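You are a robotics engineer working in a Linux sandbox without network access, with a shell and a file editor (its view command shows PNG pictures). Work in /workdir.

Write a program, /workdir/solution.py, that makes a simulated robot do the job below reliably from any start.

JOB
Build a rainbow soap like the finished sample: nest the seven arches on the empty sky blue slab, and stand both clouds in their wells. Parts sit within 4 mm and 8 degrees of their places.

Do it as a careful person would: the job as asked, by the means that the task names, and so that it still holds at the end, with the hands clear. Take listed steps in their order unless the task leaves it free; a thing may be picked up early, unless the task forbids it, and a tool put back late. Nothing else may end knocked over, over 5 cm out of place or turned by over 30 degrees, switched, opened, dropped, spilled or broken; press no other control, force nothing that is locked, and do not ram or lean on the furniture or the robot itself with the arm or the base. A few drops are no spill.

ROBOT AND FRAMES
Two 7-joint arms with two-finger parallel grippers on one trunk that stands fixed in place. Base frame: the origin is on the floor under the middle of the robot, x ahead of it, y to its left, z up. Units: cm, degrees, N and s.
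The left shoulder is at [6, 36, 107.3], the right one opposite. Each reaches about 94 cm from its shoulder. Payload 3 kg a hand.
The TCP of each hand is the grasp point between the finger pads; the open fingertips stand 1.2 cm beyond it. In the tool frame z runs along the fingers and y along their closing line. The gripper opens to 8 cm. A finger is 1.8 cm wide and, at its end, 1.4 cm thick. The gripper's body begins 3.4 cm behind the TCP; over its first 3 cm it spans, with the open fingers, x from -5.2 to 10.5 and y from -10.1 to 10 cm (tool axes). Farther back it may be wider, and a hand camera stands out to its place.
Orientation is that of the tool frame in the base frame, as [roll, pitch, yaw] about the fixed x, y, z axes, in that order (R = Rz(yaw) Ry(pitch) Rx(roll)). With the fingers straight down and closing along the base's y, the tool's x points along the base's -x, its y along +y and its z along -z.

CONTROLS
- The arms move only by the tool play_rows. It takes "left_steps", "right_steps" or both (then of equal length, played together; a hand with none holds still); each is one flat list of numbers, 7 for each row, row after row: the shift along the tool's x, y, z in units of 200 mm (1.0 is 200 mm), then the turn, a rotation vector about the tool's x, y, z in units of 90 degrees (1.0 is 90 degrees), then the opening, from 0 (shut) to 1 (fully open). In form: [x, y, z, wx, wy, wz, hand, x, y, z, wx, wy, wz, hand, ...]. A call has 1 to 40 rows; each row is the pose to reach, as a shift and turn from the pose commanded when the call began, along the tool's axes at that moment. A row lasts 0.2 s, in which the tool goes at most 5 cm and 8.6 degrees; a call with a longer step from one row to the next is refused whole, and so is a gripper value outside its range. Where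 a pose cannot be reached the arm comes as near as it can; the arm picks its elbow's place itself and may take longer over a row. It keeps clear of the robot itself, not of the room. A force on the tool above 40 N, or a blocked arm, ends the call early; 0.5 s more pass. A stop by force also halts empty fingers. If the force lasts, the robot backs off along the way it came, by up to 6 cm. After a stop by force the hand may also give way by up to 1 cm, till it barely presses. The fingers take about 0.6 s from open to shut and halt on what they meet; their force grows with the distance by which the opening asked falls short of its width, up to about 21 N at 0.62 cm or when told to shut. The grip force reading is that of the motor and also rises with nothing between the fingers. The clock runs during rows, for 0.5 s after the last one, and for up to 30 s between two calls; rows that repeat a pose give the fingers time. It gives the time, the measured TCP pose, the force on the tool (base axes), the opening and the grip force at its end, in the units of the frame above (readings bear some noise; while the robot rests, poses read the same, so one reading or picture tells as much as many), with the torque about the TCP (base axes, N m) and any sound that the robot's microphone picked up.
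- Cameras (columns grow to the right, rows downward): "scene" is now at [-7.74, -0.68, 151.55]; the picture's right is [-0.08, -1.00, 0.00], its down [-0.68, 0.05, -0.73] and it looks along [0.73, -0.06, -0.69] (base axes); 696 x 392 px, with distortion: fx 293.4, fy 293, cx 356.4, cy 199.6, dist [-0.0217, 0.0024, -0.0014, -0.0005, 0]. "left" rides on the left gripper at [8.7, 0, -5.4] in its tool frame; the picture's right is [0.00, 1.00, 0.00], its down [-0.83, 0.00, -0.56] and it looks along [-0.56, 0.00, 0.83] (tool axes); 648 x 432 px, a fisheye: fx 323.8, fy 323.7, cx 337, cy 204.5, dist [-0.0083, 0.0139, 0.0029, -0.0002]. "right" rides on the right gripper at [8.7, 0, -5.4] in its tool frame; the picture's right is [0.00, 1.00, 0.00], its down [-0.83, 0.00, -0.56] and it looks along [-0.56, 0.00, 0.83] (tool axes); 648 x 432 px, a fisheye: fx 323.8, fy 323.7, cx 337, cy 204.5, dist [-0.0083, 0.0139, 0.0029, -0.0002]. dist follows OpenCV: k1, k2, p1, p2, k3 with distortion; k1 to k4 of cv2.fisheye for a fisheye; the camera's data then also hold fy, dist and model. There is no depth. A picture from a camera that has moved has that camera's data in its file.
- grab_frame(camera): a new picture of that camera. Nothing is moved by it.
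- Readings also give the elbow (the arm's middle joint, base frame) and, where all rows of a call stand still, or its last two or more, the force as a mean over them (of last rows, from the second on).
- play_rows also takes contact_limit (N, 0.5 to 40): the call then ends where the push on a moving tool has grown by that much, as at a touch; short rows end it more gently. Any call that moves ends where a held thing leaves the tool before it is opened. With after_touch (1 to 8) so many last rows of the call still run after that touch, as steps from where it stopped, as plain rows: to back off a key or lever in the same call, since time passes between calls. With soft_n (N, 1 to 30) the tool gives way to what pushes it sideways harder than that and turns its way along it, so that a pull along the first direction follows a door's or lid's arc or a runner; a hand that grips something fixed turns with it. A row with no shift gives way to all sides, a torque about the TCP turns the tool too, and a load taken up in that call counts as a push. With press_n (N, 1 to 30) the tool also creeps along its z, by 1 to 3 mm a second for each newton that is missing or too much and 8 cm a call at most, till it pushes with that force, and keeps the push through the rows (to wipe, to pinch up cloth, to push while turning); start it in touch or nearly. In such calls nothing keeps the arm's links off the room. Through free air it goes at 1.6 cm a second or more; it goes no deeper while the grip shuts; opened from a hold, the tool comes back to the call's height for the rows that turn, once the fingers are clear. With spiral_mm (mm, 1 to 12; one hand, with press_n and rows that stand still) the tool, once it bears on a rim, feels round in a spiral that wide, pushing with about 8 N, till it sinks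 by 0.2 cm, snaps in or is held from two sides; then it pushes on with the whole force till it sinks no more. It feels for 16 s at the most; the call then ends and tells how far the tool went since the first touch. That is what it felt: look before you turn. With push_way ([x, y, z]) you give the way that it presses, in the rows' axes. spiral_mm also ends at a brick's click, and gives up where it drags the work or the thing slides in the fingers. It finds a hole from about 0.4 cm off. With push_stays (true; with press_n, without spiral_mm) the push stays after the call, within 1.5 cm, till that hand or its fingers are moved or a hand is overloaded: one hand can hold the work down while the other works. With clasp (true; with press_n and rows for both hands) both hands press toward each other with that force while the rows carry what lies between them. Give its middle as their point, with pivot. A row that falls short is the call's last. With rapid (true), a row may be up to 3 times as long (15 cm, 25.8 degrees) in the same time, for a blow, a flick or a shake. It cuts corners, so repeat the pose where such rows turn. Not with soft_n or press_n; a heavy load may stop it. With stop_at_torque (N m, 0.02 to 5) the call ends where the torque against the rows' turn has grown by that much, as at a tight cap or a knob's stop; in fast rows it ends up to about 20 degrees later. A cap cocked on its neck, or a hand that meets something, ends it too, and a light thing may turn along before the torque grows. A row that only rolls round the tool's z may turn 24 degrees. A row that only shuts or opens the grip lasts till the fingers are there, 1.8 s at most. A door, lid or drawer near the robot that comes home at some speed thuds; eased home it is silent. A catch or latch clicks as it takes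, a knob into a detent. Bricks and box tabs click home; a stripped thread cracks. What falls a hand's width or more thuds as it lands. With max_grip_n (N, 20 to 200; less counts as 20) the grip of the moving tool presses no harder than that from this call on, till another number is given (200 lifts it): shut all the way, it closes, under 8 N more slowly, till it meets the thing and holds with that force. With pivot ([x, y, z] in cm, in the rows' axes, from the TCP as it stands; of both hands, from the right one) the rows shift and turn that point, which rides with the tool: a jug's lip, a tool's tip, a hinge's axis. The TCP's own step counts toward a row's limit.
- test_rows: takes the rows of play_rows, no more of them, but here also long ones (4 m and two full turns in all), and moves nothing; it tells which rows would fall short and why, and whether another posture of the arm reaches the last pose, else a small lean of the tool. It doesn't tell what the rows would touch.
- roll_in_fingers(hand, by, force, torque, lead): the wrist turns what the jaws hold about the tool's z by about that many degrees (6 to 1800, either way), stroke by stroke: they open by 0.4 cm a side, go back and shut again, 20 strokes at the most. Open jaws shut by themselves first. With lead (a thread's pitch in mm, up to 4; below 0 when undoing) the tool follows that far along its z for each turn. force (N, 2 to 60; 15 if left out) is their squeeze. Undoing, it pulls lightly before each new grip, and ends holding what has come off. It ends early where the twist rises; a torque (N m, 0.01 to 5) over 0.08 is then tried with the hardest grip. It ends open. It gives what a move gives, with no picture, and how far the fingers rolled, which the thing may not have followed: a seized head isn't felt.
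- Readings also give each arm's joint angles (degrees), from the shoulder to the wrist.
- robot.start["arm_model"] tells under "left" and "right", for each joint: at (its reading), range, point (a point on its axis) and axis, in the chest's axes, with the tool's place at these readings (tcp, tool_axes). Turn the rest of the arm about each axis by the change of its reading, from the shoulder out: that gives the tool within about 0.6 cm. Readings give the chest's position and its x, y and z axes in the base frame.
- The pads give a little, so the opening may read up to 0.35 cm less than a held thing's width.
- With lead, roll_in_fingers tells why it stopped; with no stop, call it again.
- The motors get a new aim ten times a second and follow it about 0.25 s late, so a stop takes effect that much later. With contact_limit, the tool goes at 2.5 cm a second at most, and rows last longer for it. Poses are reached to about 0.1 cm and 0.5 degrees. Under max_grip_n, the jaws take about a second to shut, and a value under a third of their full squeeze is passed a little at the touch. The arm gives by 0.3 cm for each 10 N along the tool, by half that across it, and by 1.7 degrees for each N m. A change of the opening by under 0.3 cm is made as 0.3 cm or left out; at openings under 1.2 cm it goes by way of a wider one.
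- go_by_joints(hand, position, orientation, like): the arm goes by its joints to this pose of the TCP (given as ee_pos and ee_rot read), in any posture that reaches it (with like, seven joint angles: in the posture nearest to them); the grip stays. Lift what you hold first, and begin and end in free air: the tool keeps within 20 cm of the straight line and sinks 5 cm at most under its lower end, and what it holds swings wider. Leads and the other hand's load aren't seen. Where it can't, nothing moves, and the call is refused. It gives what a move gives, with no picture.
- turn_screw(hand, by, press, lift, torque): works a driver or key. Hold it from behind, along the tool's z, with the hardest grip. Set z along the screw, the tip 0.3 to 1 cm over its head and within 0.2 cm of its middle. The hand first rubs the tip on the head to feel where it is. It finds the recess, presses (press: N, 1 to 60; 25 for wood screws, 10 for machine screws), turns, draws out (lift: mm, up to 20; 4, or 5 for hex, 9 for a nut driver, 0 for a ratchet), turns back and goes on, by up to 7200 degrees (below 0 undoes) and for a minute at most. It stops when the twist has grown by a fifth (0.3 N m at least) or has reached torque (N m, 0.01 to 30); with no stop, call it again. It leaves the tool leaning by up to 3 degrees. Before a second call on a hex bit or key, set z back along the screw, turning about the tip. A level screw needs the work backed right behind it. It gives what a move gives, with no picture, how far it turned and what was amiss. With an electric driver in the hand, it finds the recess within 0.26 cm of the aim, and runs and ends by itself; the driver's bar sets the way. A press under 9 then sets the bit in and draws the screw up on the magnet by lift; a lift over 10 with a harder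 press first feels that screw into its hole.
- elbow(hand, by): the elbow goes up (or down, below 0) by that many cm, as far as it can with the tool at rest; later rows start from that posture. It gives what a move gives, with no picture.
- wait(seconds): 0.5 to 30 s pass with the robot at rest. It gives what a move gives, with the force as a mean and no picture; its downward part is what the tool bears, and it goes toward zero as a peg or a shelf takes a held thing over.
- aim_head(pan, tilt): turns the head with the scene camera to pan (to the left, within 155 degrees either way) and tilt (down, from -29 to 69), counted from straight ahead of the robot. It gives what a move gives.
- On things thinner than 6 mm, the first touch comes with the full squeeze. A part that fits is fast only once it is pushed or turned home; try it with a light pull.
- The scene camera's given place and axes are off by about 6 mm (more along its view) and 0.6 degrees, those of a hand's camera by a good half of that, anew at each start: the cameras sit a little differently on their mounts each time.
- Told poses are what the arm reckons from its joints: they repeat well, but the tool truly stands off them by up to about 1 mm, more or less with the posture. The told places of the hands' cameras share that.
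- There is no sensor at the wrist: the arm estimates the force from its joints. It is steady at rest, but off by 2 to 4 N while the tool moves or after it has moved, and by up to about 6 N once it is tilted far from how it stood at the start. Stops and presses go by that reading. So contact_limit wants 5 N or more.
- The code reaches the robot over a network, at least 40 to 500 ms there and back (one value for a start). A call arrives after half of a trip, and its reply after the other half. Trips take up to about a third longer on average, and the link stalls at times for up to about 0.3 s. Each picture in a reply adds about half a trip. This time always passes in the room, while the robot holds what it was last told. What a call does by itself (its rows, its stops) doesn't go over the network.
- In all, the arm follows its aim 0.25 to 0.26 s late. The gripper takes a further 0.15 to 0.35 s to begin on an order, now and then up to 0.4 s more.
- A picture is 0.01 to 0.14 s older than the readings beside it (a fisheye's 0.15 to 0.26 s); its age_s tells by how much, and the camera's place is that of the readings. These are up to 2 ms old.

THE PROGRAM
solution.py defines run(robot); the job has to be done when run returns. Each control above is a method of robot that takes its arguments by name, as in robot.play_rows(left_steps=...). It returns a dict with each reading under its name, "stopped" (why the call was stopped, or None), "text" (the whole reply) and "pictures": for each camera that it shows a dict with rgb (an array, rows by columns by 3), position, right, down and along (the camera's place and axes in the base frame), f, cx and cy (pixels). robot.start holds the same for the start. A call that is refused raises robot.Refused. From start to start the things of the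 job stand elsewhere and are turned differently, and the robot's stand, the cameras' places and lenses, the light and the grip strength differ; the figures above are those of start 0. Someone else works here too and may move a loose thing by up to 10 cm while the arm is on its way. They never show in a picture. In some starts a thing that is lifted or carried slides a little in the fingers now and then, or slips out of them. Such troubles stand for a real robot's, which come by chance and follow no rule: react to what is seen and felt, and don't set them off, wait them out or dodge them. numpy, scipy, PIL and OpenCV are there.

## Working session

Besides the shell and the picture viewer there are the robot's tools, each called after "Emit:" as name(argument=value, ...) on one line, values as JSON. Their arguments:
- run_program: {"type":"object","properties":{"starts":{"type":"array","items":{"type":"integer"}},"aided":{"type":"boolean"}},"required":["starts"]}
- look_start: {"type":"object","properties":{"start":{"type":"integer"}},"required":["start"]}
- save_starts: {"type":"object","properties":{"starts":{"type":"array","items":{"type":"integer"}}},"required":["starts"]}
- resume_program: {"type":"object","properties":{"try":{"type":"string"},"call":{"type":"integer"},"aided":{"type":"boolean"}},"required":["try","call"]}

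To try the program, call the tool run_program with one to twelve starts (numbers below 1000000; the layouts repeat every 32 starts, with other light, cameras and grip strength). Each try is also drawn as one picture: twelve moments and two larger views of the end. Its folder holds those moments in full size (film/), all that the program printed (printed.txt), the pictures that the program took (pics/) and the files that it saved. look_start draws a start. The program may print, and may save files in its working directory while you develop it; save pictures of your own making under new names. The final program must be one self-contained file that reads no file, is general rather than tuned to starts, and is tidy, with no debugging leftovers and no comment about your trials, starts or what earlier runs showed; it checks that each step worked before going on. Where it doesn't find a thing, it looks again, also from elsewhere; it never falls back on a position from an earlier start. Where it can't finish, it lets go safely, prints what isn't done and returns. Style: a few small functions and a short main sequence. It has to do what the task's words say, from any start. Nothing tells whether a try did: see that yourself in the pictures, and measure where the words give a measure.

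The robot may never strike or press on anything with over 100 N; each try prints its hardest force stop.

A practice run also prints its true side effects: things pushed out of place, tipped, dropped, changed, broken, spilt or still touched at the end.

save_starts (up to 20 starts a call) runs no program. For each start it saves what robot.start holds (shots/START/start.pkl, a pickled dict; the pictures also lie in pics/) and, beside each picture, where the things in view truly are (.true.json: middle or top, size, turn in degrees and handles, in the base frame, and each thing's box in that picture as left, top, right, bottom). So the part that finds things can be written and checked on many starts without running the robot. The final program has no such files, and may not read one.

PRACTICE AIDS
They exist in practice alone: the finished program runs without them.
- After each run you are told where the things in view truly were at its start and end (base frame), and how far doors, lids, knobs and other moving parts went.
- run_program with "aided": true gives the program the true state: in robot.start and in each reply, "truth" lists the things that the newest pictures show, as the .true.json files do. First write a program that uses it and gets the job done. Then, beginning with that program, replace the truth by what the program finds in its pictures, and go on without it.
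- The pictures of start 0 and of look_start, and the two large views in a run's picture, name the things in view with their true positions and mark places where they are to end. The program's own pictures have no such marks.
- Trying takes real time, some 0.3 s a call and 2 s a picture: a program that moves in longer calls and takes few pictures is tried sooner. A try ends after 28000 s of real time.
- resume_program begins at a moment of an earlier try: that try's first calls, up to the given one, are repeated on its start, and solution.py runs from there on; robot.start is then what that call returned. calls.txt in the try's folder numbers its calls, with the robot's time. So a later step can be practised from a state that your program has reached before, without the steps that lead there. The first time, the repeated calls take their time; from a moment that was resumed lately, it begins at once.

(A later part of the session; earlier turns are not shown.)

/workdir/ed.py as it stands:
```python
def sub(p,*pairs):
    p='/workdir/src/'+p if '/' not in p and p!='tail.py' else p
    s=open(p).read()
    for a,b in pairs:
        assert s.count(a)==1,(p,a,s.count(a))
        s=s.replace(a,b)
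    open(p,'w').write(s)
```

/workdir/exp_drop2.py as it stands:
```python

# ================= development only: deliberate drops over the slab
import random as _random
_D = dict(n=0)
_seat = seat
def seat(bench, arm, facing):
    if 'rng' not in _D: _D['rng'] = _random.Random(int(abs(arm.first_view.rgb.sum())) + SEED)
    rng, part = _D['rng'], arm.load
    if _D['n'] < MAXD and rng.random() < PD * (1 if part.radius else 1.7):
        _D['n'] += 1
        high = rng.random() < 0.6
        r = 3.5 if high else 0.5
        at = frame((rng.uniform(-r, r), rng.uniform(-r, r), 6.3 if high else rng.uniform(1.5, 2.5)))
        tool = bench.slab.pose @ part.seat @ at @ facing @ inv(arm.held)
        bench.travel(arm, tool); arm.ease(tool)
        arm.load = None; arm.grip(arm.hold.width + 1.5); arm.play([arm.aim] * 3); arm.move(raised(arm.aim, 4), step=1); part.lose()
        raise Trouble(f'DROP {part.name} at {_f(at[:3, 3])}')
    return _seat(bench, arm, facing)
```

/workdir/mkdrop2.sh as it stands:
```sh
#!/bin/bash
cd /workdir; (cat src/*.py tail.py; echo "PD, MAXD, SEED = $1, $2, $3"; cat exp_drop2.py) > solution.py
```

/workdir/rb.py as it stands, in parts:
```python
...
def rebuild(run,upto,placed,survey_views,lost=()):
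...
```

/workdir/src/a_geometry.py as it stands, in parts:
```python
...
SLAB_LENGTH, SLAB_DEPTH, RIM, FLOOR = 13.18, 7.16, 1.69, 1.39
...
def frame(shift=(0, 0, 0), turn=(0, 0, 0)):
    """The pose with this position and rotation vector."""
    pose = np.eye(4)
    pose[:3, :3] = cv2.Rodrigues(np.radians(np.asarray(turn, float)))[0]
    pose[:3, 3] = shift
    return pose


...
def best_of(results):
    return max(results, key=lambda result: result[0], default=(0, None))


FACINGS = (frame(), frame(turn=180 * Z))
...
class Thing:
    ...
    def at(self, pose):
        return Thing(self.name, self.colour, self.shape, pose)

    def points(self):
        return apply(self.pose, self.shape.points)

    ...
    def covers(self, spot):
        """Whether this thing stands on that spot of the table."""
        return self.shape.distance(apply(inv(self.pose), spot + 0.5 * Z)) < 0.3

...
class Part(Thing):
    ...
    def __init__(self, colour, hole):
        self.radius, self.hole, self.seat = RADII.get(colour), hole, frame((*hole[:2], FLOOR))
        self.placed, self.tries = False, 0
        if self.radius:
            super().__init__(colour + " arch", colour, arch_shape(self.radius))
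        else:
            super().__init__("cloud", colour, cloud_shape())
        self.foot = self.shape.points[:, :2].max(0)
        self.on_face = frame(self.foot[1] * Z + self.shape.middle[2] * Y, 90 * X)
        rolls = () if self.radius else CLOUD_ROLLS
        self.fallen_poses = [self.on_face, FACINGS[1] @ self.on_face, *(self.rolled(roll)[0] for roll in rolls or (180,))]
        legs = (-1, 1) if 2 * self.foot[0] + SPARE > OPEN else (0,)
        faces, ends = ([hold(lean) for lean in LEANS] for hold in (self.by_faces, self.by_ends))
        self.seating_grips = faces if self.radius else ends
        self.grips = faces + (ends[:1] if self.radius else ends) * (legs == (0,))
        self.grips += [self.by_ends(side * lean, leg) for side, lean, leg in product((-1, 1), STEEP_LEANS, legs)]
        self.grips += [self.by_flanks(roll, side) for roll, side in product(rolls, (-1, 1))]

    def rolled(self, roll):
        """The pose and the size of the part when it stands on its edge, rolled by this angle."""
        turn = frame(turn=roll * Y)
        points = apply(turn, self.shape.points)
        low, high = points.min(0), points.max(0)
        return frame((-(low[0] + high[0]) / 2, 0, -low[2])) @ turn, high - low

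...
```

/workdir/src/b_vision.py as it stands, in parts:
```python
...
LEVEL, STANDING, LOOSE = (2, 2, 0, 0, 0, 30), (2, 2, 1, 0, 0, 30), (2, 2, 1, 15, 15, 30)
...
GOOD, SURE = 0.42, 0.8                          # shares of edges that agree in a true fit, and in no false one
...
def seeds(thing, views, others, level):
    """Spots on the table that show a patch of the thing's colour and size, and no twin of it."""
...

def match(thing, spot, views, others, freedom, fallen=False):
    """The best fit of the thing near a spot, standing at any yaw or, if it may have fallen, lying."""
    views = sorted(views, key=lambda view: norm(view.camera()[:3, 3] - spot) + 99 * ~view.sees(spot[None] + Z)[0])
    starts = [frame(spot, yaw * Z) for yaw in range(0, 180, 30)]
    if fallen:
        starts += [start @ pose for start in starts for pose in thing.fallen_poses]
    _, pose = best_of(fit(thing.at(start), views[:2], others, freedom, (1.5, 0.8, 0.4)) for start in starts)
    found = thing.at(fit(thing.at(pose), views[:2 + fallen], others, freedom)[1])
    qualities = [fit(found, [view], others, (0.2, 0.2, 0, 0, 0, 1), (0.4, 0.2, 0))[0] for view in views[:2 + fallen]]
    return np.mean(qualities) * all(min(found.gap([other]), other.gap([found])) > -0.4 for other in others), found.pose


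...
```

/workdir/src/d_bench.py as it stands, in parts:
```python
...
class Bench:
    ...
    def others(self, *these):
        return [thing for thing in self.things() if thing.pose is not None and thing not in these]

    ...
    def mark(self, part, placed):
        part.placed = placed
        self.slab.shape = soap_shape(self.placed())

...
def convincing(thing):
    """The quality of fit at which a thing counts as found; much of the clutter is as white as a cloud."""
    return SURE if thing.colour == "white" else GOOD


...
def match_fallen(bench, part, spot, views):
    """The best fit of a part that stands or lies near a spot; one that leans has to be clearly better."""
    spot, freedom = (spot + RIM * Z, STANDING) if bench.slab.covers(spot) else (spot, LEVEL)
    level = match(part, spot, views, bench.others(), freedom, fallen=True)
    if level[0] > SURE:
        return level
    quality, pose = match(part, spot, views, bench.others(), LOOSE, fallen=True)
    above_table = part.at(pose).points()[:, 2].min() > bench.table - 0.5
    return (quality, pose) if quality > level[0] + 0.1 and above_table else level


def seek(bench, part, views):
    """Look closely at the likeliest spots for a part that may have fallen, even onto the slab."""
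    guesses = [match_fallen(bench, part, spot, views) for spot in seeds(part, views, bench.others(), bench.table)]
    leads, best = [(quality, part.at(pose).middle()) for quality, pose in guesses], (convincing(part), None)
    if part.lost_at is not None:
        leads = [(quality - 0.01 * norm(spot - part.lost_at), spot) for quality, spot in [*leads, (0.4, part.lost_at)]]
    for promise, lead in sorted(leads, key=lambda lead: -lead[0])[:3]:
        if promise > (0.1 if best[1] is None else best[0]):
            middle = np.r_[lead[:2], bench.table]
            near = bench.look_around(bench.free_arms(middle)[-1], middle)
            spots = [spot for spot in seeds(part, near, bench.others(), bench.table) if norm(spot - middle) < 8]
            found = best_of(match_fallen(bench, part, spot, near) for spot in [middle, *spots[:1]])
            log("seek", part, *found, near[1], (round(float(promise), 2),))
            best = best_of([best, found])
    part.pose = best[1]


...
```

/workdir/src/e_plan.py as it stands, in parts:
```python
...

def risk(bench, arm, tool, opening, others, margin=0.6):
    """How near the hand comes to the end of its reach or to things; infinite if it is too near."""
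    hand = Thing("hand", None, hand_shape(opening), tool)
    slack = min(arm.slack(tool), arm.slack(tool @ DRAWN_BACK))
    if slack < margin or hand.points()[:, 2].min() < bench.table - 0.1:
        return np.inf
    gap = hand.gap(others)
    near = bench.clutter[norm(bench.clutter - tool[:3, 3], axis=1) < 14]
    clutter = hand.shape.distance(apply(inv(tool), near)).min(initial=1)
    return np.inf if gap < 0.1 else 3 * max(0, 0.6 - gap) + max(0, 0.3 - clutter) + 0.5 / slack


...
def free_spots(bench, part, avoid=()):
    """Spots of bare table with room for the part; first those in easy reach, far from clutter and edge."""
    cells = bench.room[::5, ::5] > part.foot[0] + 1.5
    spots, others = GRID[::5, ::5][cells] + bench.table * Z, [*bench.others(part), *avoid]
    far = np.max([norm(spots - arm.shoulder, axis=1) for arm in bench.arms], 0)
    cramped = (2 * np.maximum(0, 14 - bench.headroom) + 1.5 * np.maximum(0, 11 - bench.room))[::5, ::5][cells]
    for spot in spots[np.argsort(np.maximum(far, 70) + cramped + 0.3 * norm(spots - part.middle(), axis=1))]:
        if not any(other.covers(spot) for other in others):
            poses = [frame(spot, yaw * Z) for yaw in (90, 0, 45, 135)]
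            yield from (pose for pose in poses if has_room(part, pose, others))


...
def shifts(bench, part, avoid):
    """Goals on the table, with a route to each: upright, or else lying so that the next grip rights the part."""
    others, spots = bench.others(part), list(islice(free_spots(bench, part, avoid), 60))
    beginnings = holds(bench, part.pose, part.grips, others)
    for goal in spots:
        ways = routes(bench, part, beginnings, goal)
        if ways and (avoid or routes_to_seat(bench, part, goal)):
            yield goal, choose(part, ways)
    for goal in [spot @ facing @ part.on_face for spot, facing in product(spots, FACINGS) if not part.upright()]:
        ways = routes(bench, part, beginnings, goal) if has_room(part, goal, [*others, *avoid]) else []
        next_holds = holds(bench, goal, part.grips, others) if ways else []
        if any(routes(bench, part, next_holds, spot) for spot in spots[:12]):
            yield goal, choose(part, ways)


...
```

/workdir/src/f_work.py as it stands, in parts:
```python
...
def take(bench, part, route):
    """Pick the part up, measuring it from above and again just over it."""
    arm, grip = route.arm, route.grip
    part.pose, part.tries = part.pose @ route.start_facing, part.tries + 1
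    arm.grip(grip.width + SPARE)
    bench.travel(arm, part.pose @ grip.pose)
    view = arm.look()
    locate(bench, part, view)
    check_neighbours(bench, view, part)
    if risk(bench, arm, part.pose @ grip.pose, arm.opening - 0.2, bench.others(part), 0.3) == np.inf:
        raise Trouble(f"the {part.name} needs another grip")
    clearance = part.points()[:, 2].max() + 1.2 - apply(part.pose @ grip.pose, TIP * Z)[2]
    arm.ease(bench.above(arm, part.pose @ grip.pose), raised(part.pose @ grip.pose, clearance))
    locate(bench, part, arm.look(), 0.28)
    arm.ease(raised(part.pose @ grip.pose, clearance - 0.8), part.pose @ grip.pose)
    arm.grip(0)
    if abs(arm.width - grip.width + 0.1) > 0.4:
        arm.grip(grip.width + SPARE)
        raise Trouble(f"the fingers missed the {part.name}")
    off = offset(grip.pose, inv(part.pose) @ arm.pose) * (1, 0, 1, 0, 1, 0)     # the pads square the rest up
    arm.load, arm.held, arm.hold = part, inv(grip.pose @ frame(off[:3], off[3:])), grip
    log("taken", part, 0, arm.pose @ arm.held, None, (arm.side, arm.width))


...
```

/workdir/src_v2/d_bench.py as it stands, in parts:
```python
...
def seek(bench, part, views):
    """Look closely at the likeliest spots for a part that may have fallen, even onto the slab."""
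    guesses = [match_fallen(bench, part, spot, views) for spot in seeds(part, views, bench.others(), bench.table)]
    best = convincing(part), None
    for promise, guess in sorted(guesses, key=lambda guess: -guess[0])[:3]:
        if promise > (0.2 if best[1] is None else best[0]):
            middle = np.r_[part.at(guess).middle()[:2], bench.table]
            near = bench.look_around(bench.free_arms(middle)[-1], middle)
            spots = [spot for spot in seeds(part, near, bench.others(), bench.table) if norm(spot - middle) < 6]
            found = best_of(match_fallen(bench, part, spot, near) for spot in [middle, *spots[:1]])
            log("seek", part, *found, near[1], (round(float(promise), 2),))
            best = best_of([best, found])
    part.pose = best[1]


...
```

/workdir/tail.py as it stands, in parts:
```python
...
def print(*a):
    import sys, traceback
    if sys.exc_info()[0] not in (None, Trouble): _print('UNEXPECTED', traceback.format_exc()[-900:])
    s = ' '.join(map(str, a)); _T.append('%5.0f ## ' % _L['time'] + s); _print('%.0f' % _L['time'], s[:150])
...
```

View /workdir/v/a.png

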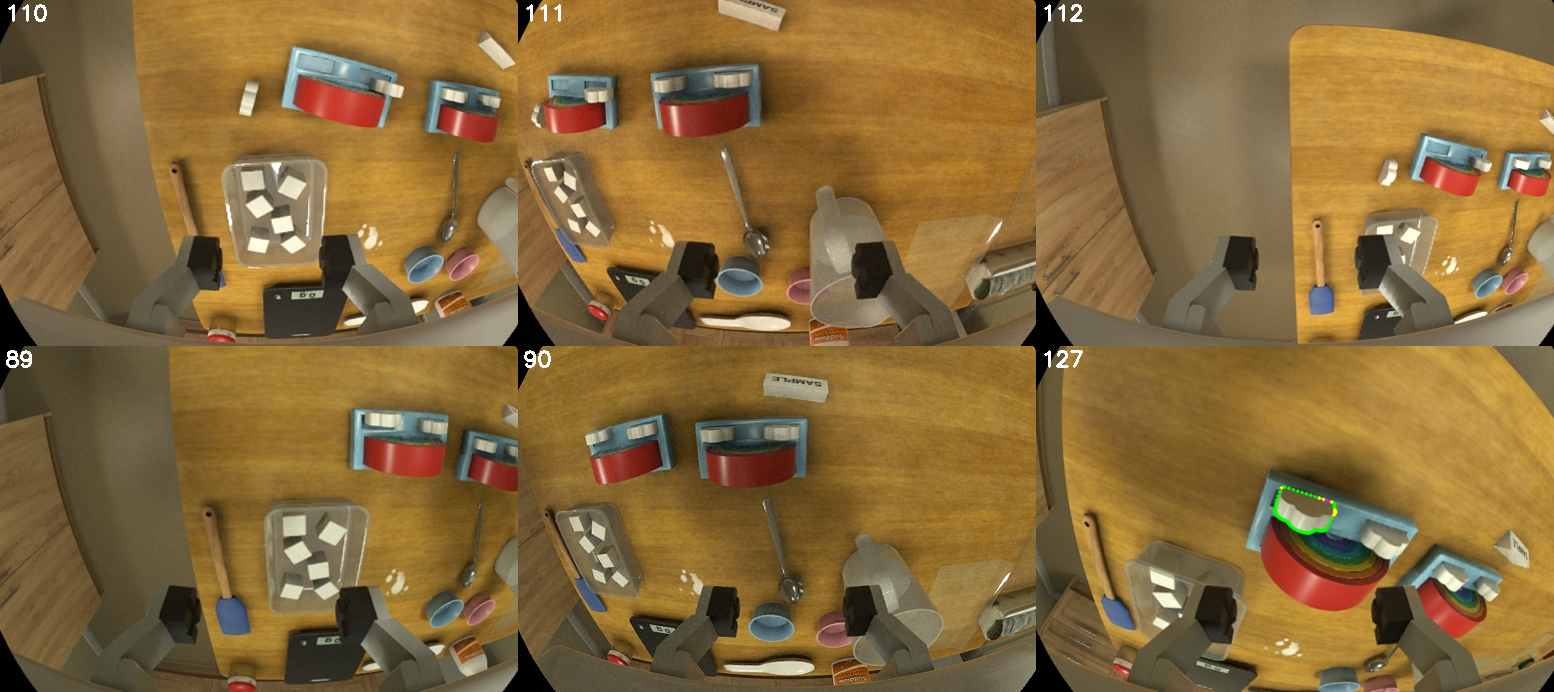

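```bash
cd /workdir; python3 - <<'EOF'
from ed import sub
sub('a_geometry.py',
("""        self.fallen_poses = [self.on_face, FACINGS[1] @ self.on_face, *(self.rolled(roll)[0] for roll in rolls or (180,))]
""","""        self.stances = [facing @ self.on_face for facing in FACINGS] + [self.rolled(roll)[0] for roll in (0, *(rolls or [180]))]
"""))
sub('b_vision.py',
('''def match(thing, spot, views, others, freedom, fallen=False):
    """The best fit of the thing near a spot, standing at any yaw or, if it may have fallen, lying."""
''','''def match(thing, spot, views, others, freedom, stance=np.eye(4), count=2):
    """The best fit of the thing near a spot, at any yaw, in the nearest views."""
'''),
("""    starts = [frame(spot, yaw * Z) for yaw in range(0, 180, 30)]
    if fallen:
        starts += [start @ pose for start in starts for pose in thing.fallen_poses]
""","""    starts = [frame(spot, yaw * Z) @ stance for yaw in range(0, 180, 30)]
"""),
("views[:2 + fallen], others, freedom)","views[:count], others, freedom)"),
("for view in views[:2 + fallen]]","for view in views[:count]]"))
sub('d_bench.py',
("""    spot, freedom = (spot + RIM * Z, STANDING) if bench.slab.covers(spot) else (spot, LEVEL)
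    level = match(part, spot, views, bench.others(), freedom, fallen=True)
    if level[0] > SURE:
        return level
    quality, pose = match(part, spot, views, bench.others(), LOOSE, fallen=True)
    above_table = part.at(pose).points()[:, 2].min() > bench.table - 0.5
    return (quality, pose) if quality > level[0] + 0.1 and above_table else level
""","""    def best(base, freedom):
        fits = [match(part, base, views, bench.others(), freedom, stance, 3) for stance in part.stances]
        return best_of((quality * (part.at(pose).points()[:, 2].min() > bench.table - 0.5), pose) for quality, pose in fits)

    on_slab = bench.slab.covers(spot)
    level = best(spot + on_slab * RIM * Z, STANDING if on_slab else LEVEL)
    leaning = best(spot + on_slab * RIM * Z, LOOSE) if level[0] < 0.9 else level
    return leaning if leaning[0] > level[0] + 0.1 else level
"""),
("""    guesses = [match_fallen(bench, part, spot, views) for spot in seeds(part, views, bench.others(), bench.table)]
    leads, best = [(quality, part.at(pose).middle()) for quality, pose in guesses], (convincing(part), None)
    if part.lost_at is not None:
        leads = [(quality - 0.01 * norm(spot - part.lost_at), spot) for quality, spot in [*leads, (0.4, part.lost_at)]]
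    for promise, lead in sorted(leads, key=lambda lead: -lead[0])[:3]:
        if promise > (0.1 if best[1] is None else best[0]):
            middle = np.r_[lead[:2], bench.table]
""","""    best = convincing(part), None
    for promise, lead in leads(bench, part, views):
        if best[1] is None or promise > best[0]:
            middle = np.r_[lead[:2], bench.table]
"""),
('''def seek(bench, part, views):
''','''def leads(bench, part, views):
    """The likeliest spots for a part, each with its promise. A part lands near where it was lost."""
    spots, lost_at = seeds(part, views, bench.others(), bench.table), [] if part.lost_at is None else [part.lost_at]
    distances = [sum(norm(spot - place) for place in lost_at) for spot in spots]
    found = []
    for index in np.argsort(distances)[:6 if lost_at else None]:
        quality, pose = match_fallen(bench, part, spots[index], views)
        found.append((quality - 0.01 * distances[index], part.at(pose).middle()))
    found.sort(key=lambda lead: -lead[0])
    return found[:1] + [(0, place) for place in lost_at] + found[1:3]


def seek(bench, part, views):
'''))
sub('e_plan.py',
("def risk(bench, arm, tool, opening, others, margin=0.6):","def risk(bench, arm, tool, opening, others, margin=0.6, clearance=0.1):"),
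("return np.inf if gap < 0.1 else","return np.inf if gap < clearance else"),
("""    far = np.max([norm(spots - arm.shoulder, axis=1) for arm in bench.arms], 0)
""","""    near, far = np.sort([norm(spots - arm.shoulder, axis=1) for arm in bench.arms], 0)
    remote = np.maximum(far, 70) + 2 * np.maximum(near, 80) + 0.3 * norm(spots - part.middle(), axis=1)
"""),
("np.argsort(np.maximum(far, 70) + cramped + 0.3 * norm(spots - part.middle(), axis=1))","np.argsort(remote + cramped)"),
("list(islice(free_spots(bench, part, avoid), 60))","list(islice(free_spots(bench, part, avoid), 160))"),
("for spot, facing in product(spots, FACINGS) if not","for spot, facing in product(spots[:60], FACINGS) if not"))
sub('f_work.py',
("arm.opening - 0.2, bench.others(part), 0.3) == np.inf","arm.opening, bench.others(part), 0.3, -0.05) == np.inf"))
EOF
cat > t5.py <<'EOF'
from rb import *
import time
r,b,views=rebuild('038_start83',21,0,range(10,16))
p=b.parts[0]
print([ (s[:2,3].round().tolist()) for s in islice(free_spots(b,p,[b.slab]),0,160,8)])
p.pose=frame((83,-2,b.table)); t=time.time(); print([(g[:3,3],r.risk) for g,r in islice(shifts(b,p,()),1)],time.time()-t)
for run,upto,placed,vs,k,spot in (('038_start74',107,7,range(108,114),7,(72.1,-5.1,84)),('038_start80',86,7,range(87,93),7,(70.7,-6.4,80))):
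    r,b,views=rebuild(run,upto,placed,vs,[k]); part=b.parts[k]; part.lost_at=np.array(spot)
    if '80' in run: b.mark(b.parts[8],True); part.seat,b.parts[8].seat=part.seat,part.seat; b.mark(b.parts[8],True)
    t=time.time(); print(run,leads(b,part,views),time.time()-t)
EOF
python3 t5.py
```

```text
[[65.0, 28.0], [65.0, 30.0], [63.0, 30.0], [61.0, 28.0], [65.0, 26.0], [65.0, 32.0], [69.0, 30.0], [61.0, 26.0], [57.0, 24.0], [63.0, 32.0], [61.0, 30.0], [71.0, 28.0], [57.0, 22.0], [59.0, 24.0], [73.0, 28.0], [61.0, 24.0], [63.0, 24.0], [75.0, 28.0], [67.0, -30.0], [57.0, -32.0]]
[(array([59.  , 26.  , 76.01]), np.float64(3.441661819097299))] 11.616424560546875
038_start74 [(np.float64(0.7875359917628258), array([ 74.08, -21.25,  77.33])), (0, array([72.1, -5.1, 84. ])), (np.float64(0.7847344373036356), array([72.03, -5.05, 79.19])), (np.float64(0.4616715870700332), array([63.75, 13.14, 77.38]))] 36.84531307220459
038_start80 [(np.float64(0.8441036533234829), array([70.68, -6.32, 78.95])), (0, array([70.7, -6.4, 80. ])), (np.float64(0.5382167482630007), array([ 91.34, -12.28,  78.83])), (np.float64(0.41976400779886625), array([ 84.23, -18.55,  77.28]))] 45.98162579536438
```

```bash
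cd /workdir; ./mkdrop2.sh 0.35 4 1
```

```text
(no output)
```

Emit:
run_program(starts=[74,80,83,66,71,76], aided=true)

```text
start 74: the program ran to its end; ended at 935 s after 400 calls; force stops 0; side effects: none; picture: runs/039_start74/film.png
truly, at the start (base frame, cm): sky blue soap slab middle [73.9, -10.5, 77.1], turned -101.0 degrees; purple soap arch middle [65.5, -13.1, 76.7], turned 7.0 degrees; blue soap arch middle [66.1, 2.2, 77.0], turned -95.0 degrees; teal soap arch middle [65.9, -26.1, 77.4], turned -158.0 degrees; green soap arch middle [58.8, 1.7, 77.7], turned -85.0 degrees; yellow soap arch middle [58.6, -28.2, 78.0], turned -79.0 degrees; orange soap arch middle [57.4, -11.1, 78.4], turned -55.0 degrees; red soap arch middle [57.8, 14.7, 78.7], turned -92.0 degrees; soap cloud middle [72.8, 22.5, 77.3], turned 35.0 degrees; soap cloud middle [74.1, -21.3, 77.3], turned -16.0 degrees; sample sign middle [64.3, 15.2, 77.1], turned -111.0 degrees; soap base cube middle [83.9, -21.0, 77.8], turned 5.0 degrees; finished rainbow soap middle [74.2, 9.5, 79.4], turned -90.0 degrees; soap base cube middle [85.0, -16.1, 77.8], turned -28.0 degrees; soap base cube middle [87.9, -20.3, 77.8], turned 33.0 degrees; soap cube tub middle [89.5, -18.0, 78.2], turned 3.0 degrees
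truly, at the end (base frame, cm): sky blue soap slab middle [72.6, -10.7, 77.1], turned -101.0 degrees; purple soap arch middle [73.7, -11.0, 78.1], turned 79.0 degrees; blue soap arch middle [73.8, -11.0, 78.4], turned -101.0 degrees; teal soap arch middle [73.8, -11.0, 78.8], turned -101.0 degrees; green soap arch middle [73.8, -11.0, 79.1], turned -101.0 degrees; yellow soap arch middle [73.8, -11.0, 79.4], turned -101.0 degrees; orange soap arch middle [73.8, -11.0, 79.8], turned -101.0 degrees; red soap arch middle [73.8, -10.9, 80.1], turned -101.0 degrees; soap cloud middle [71.2, -6.8, 78.7], turned 79.0 degrees; soap cloud middle [69.8, -13.9, 78.7], turned -101.0 degrees
234 Trouble: DROP orange arch at [-1.63 -1.31 6.30].
427 Trouble: DROP cloud at [0.63 -1.02 6.30].
573 Trouble: DROP cloud at [0.54 0.88 6.30].
658    STOP stopped in row 7 (right hand): the force on the tool changed by as much as  [0.50 0.20 0.70]
658 Trouble: the right hand was stopped on its way.
738 Trouble: DROP cloud at [1.14 -1.25 6.30].
935 cpu 247 elbow 116.3 [-8, -30, 2, 145, 1, 65, -7, 4, -31, -10, 145, -5, 65, -2]

start 80: the program ran to its end; ended at 643 s after 287 calls; force stops 0; side effects: none; picture: runs/039_start80/film.png
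truly, at the start (base frame, cm): sky blue soap slab middle [74.6, -3.0, 77.1], turned -87.0 degrees; purple soap arch middle [72.4, -17.2, 76.7], turned 110.0 degrees; blue soap arch middle [66.9, 6.2, 77.0], turned -98.0 degrees; teal soap arch middle [75.4, -22.8, 77.4], turned 3.0 degrees; green soap arch middle [60.1, 7.1, 77.7], turned -90.0 degrees; yellow soap arch middle [58.9, -23.1, 78.0], turned -158.0 degrees; orange soap arch middle [58.4, -7.1, 78.4], turned -76.0 degrees; red soap arch middle [59.9, 20.8, 78.7], turned -81.0 degrees; soap cloud middle [65.3, -1.5, 77.3], turned -93.0 degrees; soap cloud middle [64.3, -8.9, 77.3], turned -83.0 degrees; soap base cube middle [83.9, -16.0, 77.8], turned 5.0 degrees; sample sign middle [67.0, 19.8, 77.1], turned -97.0 degrees; finished rainbow soap middle [74.2, 14.5, 79.4], turned -90.0 degrees; soap base cube middle [85.0, -11.1, 77.8], turned -28.0 degrees; soap base cube middle [87.9, -15.3, 77.8], turned 33.0 degrees; soap cube tub middle [89.5, -13.0, 78.2], turned 3.0 degrees
truly, at the end (base frame, cm): sky blue soap slab middle [73.2, -3.1, 77.1], turned -87.0 degrees; purple soap arch middle [74.4, -3.1, 78.1], turned 93.0 degrees; blue soap arch middle [74.4, -3.1, 78.4], turned -87.0 degrees; teal soap arch middle [74.4, -3.1, 78.8], turned 93.0 degrees; green soap arch middle [74.5, -3.1, 79.1], turned -87.0 degrees; yellow soap arch middle [74.4, -3.1, 79.4], turned -87.0 degrees; orange soap arch middle [74.5, -3.0, 79.8], turned -87.0 degrees; red soap arch middle [74.4, -3.0, 80.1], turned -87.0 degrees; soap cloud middle [71.3, -6.9, 78.7], turned -87.0 degrees; soap cloud middle [70.8, 0.4, 78.7], turned -87.0 degrees; sample sign middle [67.0, 19.8, 77.1], turned -97.0 degrees
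140    STOP stopped in row 5 (right hand): the held thing left the tool; the commanded  [1.40 -0.90 -0.10]
140 Trouble: the teal arch slipped out of the fingers.
344    STOP stopped in row 5 (left hand): the held thing left the tool; the commanded p [-0.90 1.30 0.60]
344 Trouble: the red arch slipped out of the fingers.
500 Trouble: DROP cloud at [-0.03 0.22 1.77].
642 cpu 136 elbow 113.71 [-6, -30, 0, 145, 0, 65, -6, -5, -30, -1, 146, 0, 65, -6]

start 83: the program ran to its end; ended at 1309 s after 537 calls; force stops 0; side effects: none; picture: runs/039_start83/film.png
truly, at the start (base frame, cm): sky blue soap slab middle [74.9, -7.7, 77.1], turned -86.0 degrees; purple soap arch middle [73.8, -26.4, 76.7], turned 150.0 degrees; blue soap arch middle [65.7, -22.0, 77.0], turned -131.0 degrees; teal soap arch middle [66.3, -13.7, 77.4], turned -105.0 degrees; green soap arch middle [60.1, -0.7, 77.7], turned -90.0 degrees; yellow soap arch middle [57.0, -23.8, 78.0], turned 100.0 degrees; orange soap arch middle [58.7, -11.8, 78.4], turned -89.0 degrees; red soap arch middle [60.6, 11.6, 78.7], turned -122.0 degrees; soap cloud middle [67.9, -5.0, 77.3], turned -85.0 degrees; soap cloud middle [74.0, -19.1, 77.3], turned -22.0 degrees; sample sign middle [68.0, 11.5, 77.1], turned -90.0 degrees; finished rainbow soap middle [74.2, 9.5, 79.4], turned -90.0 degrees; soap base cube middle [83.9, -21.0, 77.8], turned 5.0 degrees; pouring jug middle [92.5, 27.0, 83.2], turned -155.0 degrees; soap base cube middle [85.0, -16.1, 77.8], turned -28.0 degrees; soap base cube middle [87.9, -20.3, 77.8], turned 33.0 degrees
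truly, at the end (base frame, cm): sky blue soap slab middle [73.5, -7.9, 77.1], turned -84.0 degrees; blue soap arch middle [74.7, -7.8, 78.4], turned -84.0 degrees; teal soap arch middle [74.7, -7.7, 78.8], turned -85.0 degrees; green soap arch middle [74.7, -7.7, 79.1], turned -85.0 degrees; yellow soap arch middle [74.7, -7.7, 79.4], turned 95.0 degrees; orange soap arch middle [74.7, -7.8, 79.8], turned -85.0 degrees; red soap arch middle [74.7, -7.8, 80.1], turned -84.0 degrees; soap cloud middle [70.9, -4.4, 78.7], turned -84.0 degrees; soap cloud middle [71.7, -11.8, 78.7], turned -84.0 degrees
s stopped on its way.
261    STOP stopped in row 5 (right hand): the force on the tool changed by as much as  [1.50 -0.10 2.30]
261 Trouble: the right hand was stopped on its way.
292    STOP stopped in row 5 (right hand): the force on the tool changed by as much as  [3.30 2.90 2.30]
292 Trouble: the right hand was stopped on its way.
324    STOP stopped in row 5 (right hand): the force on the tool changed by as much as  [2.80 2.60 1.70]
324 Trouble: the right hand was stopped on its way.
356    STOP stopped in row 4 (right hand): the force on the tool changed by as much as  [1.30 1.40 2.40]
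356 Trouble: the right hand was stopped on its way.
387    STOP stopped in row 5 (right hand): the force on the tool changed by as much as  [1.80 1.30 2.80]
387 Trouble: the right hand was stopped on its way.
418    STOP stopped in row 5 (right hand): the force on the tool changed by as much as  [2.60 0.90 3.60]
418 Trouble: the right hand was stopped on its way.
450    STOP stopped in row 5 (right hand): the force on the tool changed by as much as  [0.50 0.50 2.90]
450 Trouble: the right hand was stopped on its way.
482    STOP stopped in row 4 (right hand): the force on the tool changed by as much as  [1.00 2.80 3.00]
482 Trouble: the right hand was stopped on its way.
514    STOP stopped in row 5 (right hand): the force on the tool changed by as much as  [0.50 1.80 3.30]
514 Trouble: the right hand was stopped on its way.
545    STOP stopped in row 5 (right hand): the force on the tool changed by as much as  [1.80 3.10 2.20]
545 Trouble: the right hand was stopped on its way.
577    STOP stopped in row 5 (right hand): the force on the tool changed by as much as  [3.20 2.30 2.20]
577 Trouble: the right hand was stopped on its way.
608    STOP stopped in row 4 (right hand): the force on the tool changed by as much as  [0.90 1.10 3.40]
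608 Trouble: the right hand was stopped on its way.
695    TEXT right hand out of reach, approached as far as the arm can: row 7 (row 7: the arm would meet the other arm; short by 0.1 cm and 4.0 degrees)
759    STOP stopped in row 6 (right hand): the held thing left the tool; the commanded  [1.50 1.40 0.90]
759 Trouble: the blue arch slipped out of the fingers.
949 Trouble: DROP yellow arch at [0.09 -0.26 2.14].
1182 Trouble: DROP cloud at [-0.06 -0.09 2.19].
1304 Trouble: DROP cloud at [-0.13 -0.09 1.70].
1308 Not done: the cloud is not in its place.
1308 cpu 188 elbow 107.5 [20, -33, -23, 145, -14, 67, 6, 10, -32, -14, 146, -8, 65, 1]

start 66: the program ran to its end; ended at 799 s after 354 calls; force stops 0; side effects: none; picture: runs/039_start66/film.png
truly, at the start (base frame, cm): sky blue soap slab middle [79.3, -10.3, 77.1], turned -78.0 degrees; purple soap arch middle [81.2, -26.3, 76.7], turned 68.0 degrees; blue soap arch middle [71.9, 1.4, 77.0], turned -86.0 degrees; teal soap arch middle [72.9, -26.8, 77.4], turned 159.0 degrees; green soap arch middle [64.3, -0.3, 77.7], turned -90.0 degrees; yellow soap arch middle [65.1, -28.7, 78.0], turned -111.0 degrees; orange soap arch middle [63.6, -13.9, 78.4], turned 104.0 degrees; red soap arch middle [65.4, 12.8, 78.7], turned -121.0 degrees; soap cloud middle [59.7, -3.1, 77.3], turned 73.0 degrees; soap cloud middle [71.0, -18.3, 77.3], turned -58.0 degrees; sample sign middle [73.0, 11.5, 77.1], turned -90.0 degrees; finished rainbow soap middle [79.2, 9.5, 79.4], turned -90.0 degrees; soap base cube middle [88.9, -21.0, 77.8], turned 5.0 degrees; soap base cube middle [90.0, -16.1, 77.8], turned -28.0 degrees; soap base cube middle [92.9, -20.3, 77.8], turned 33.0 degrees
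truly, at the end (base frame, cm): sky blue soap slab middle [78.1, -11.0, 77.1], turned -77.0 degrees; purple soap arch middle [79.3, -10.7, 78.1], turned -77.0 degrees; blue soap arch middle [79.3, -10.7, 78.4], turned 103.0 degrees; teal soap arch middle [79.3, -10.7, 78.8], turned 103.0 degrees; green soap arch middle [79.3, -10.7, 79.1], turned 103.0 degrees; yellow soap arch middle [79.3, -10.6, 79.4], turned 103.0 degrees; orange soap arch middle [79.3, -10.7, 79.8], turned -77.0 degrees; red soap arch middle [79.3, -10.7, 80.1], turned 103.0 degrees; soap cloud middle [75.2, -7.8, 78.7], turned -78.0 degrees; soap cloud middle [76.8, -15.0, 78.7], turned -77.0 degrees
92 Trouble: DROP purple arch at [3.14 1.53 6.30].
155    STOP stopped in row 5 (right hand): the force on the tool changed by as much as  [2.20 -0.30 2.80]
155 Trouble: the right hand was stopped on its way.
243    TEXT right hand out of reach, approached as far as the arm can: row 9 (row 9: the arm is stretched; short by 1.1 cm and 0.0 degrees)
255    TEXT right hand out of reach, approached as far as the arm can: row 20 (row 20: the arm is stretched; short by 0.7 cm and 1.0 degrees)
261 Trouble: the right hand did not get there.
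355 Trouble: DROP teal arch at [-0.21 0.00 1.71].
482 Trouble: DROP yellow arch at [3.48 1.89 6.30].
798 cpu 123 elbow 105.69 [6, -31, -11, 145, -6, 65, -1, -10, -30, 3, 146, 2, 65, -8]

start 71: the program ran to its end; ended at 1295 s after 533 calls; force stops 0; side effects: none; picture: runs/039_start71/film.png
truly, at the start (base frame, cm): sky blue soap slab middle [83.5, -14.5, 77.1], turned -96.0 degrees; purple soap arch middle [75.6, -19.7, 76.7], turned 59.0 degrees; blue soap arch middle [75.9, -2.4, 77.0], turned -88.0 degrees; teal soap arch middle [79.3, -29.6, 77.4], turned 83.0 degrees; green soap arch middle [69.2, -5.6, 77.7], turned -102.0 degrees; yellow soap arch middle [70.4, -33.0, 78.0], turned -134.0 degrees; orange soap arch middle [67.3, -16.4, 78.4], turned -87.0 degrees; red soap arch middle [74.6, 21.1, 78.7], turned 145.0 degrees; soap cloud middle [70.4, 12.3, 77.3], turned 174.0 degrees; soap cloud middle [84.9, -33.4, 77.3], turned -129.0 degrees; sample sign middle [73.4, 6.2, 77.1], turned -91.0 degrees; finished rainbow soap middle [85.2, 6.2, 79.4], turned -90.0 degrees
truly, at the end (base frame, cm): sky blue soap slab middle [80.3, -14.8, 77.1], turned -95.0 degrees; blue soap arch middle [81.5, -14.9, 78.4], turned -95.0 degrees; teal soap arch middle [81.5, -14.9, 78.8], turned 84.0 degrees; green soap arch middle [81.5, -14.8, 79.1], turned -96.0 degrees; yellow soap arch middle [81.5, -14.8, 79.4], turned -95.0 degrees; orange soap arch middle [81.5, -14.9, 79.8], turned -95.0 degrees; red soap arch middle [81.5, -14.8, 80.1], turned -95.0 degrees; soap cloud middle [78.5, -11.0, 78.7], turned 84.0 degrees; soap cloud middle [77.8, -18.3, 78.7], turned -95.0 degrees
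132    STOP stopped in row 4 (right hand): the held thing left the tool; the commanded  [3.20 -0.40 -0.30]
132 Trouble: the purple arch slipped out of the fingers.
336 Trouble: DROP yellow arch at [0.62 1.35 6.30].
490 Trouble: DROP orange arch at [1.01 -3.09 6.30].
565    STOP stopped in row 4 (right hand): the held thing left the tool; the commanded  [1.60 -0.20 1.30]
565 Trouble: the orange arch slipped out of the fingers.
695 Trouble: DROP orange arch at [1.42 -2.42 6.30].
818 Trouble: DROP orange arch at [-2.92 -1.12 6.30].
1019 Trouble: the red arch is not where it was.
1161    TEXT right hand out of reach, approached as far as the arm can: row 15 (row 15: the arm is stretched; short by 1.0 cm and 9.0 degrees)
1196    TEXT right hand out of reach, approached as far as the arm can: row 9 (row 9: the arm is stretched; short by 0.4 cm and 2.0 degrees)
1295 cpu 248 elbow 105.3 [21, -34, -24, 145, -14, 66, 6, -4, -30, -1, 145, -1, 65, -6]

start 76: the program ran to its end; ended at 2347 s after 814 calls; force stops 0; side effects: none; picture: runs/039_start76/film.png
truly, at the start (base frame, cm): sky blue soap slab middle [73.2, -7.4, 77.1], turned -83.0 degrees; purple soap arch middle [74.4, -20.4, 76.7], turned -102.0 degrees; blue soap arch middle [62.9, 1.1, 77.0], turned -152.0 degrees; teal soap arch middle [70.1, -29.0, 77.4], turned -103.0 degrees; green soap arch middle [56.3, -2.8, 77.7], turned 94.0 degrees; yellow soap arch middle [58.3, -26.6, 78.0], turned -97.0 degrees; orange soap arch middle [58.4, -15.3, 78.4], turned -50.0 degrees; red soap arch middle [60.0, 11.2, 78.7], turned -51.0 degrees; soap cloud middle [64.9, -6.5, 77.3], turned -89.0 degrees; soap cloud middle [67.1, -19.6, 77.3], turned -13.0 degrees; finished rainbow soap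 middle [74.2, 9.5, 79.4], turned -90.0 degrees; sample sign middle [68.0, 11.5, 77.1], turned -90.0 degrees; soap base cube middle [83.9, -21.0, 77.8], turned 5.0 degrees; soap base cube middle [85.0, -16.1, 77.8], turned -28.0 degrees; pouring jug middle [92.5, 27.0, 83.2], turned -155.0 degrees; soap base cube middle [87.9, -20.3, 77.8], turned 33.0 degrees
truly, at the end (base frame, cm): sky blue soap slab middle [72.0, -7.8, 77.1], turned -83.0 degrees; blue soap arch middle [73.2, -7.7, 78.4], turned -83.0 degrees; teal soap arch middle [73.2, -7.7, 78.8], turned -83.0 degrees; green soap arch middle [73.2, -7.6, 79.1], turned 98.0 degrees; yellow soap arch middle [73.2, -7.6, 79.4], turned -83.0 degrees; orange soap arch middle [73.2, -7.6, 79.8], turned -83.0 degrees; red soap arch middle [73.2, -7.6, 80.1], turned -83.0 degrees; soap cloud middle [69.4, -4.3, 78.7], turned 97.0 degrees; soap cloud middle [70.8, -10.3, 79.1], turned -82.0 degrees
254 Trouble: DROP red arch at [-0.39 2.31 6.30].
366 Trouble: the red arch is not where it was.
454    TEXT left hand out of reach, approached as far as the arm can: row 12 (row 12: joint 1 at its end (1 is at the shoulder); short by 1.8 cm and 8.0 d
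568 Trouble: DROP cloud at [-0.06 2.42 6.30].
670 Trouble: the cloud is not where it was.
761 Trouble: the cloud is not where it was.
877 Trouble: the cloud is not where it was.
990 Trouble: the cloud is not where it was.
1180 Trouble: DROP cloud at [-0.89 -2.28 6.30].
1358 Trouble: DROP cloud at [-1.37 0.51 6.30].
1445 Trouble: the cloud is not where it was.
1535 Trouble: the cloud is not where it was.
1621 Trouble: the cloud is not where it was.
1711 Trouble: the cloud is not where it was.
1803 Trouble: the cloud is not where it was.
1896 Trouble: the cloud is not where it was.
1986 Trouble: the cloud is not where it was.
2073 Trouble: the cloud is not where it was.
2160 Trouble: the cloud is not where it was.
2249 Trouble: the cloud is not where it was.
2340 Trouble: the cloud is not where it was.
2347 Not done: the cloud is not in its place.
2347 cpu 1095 elbow 109.7 [-12, -31, 5, 145, 3, 65, -9, -19, -31, 12, 145, 7, 66, -12]
```

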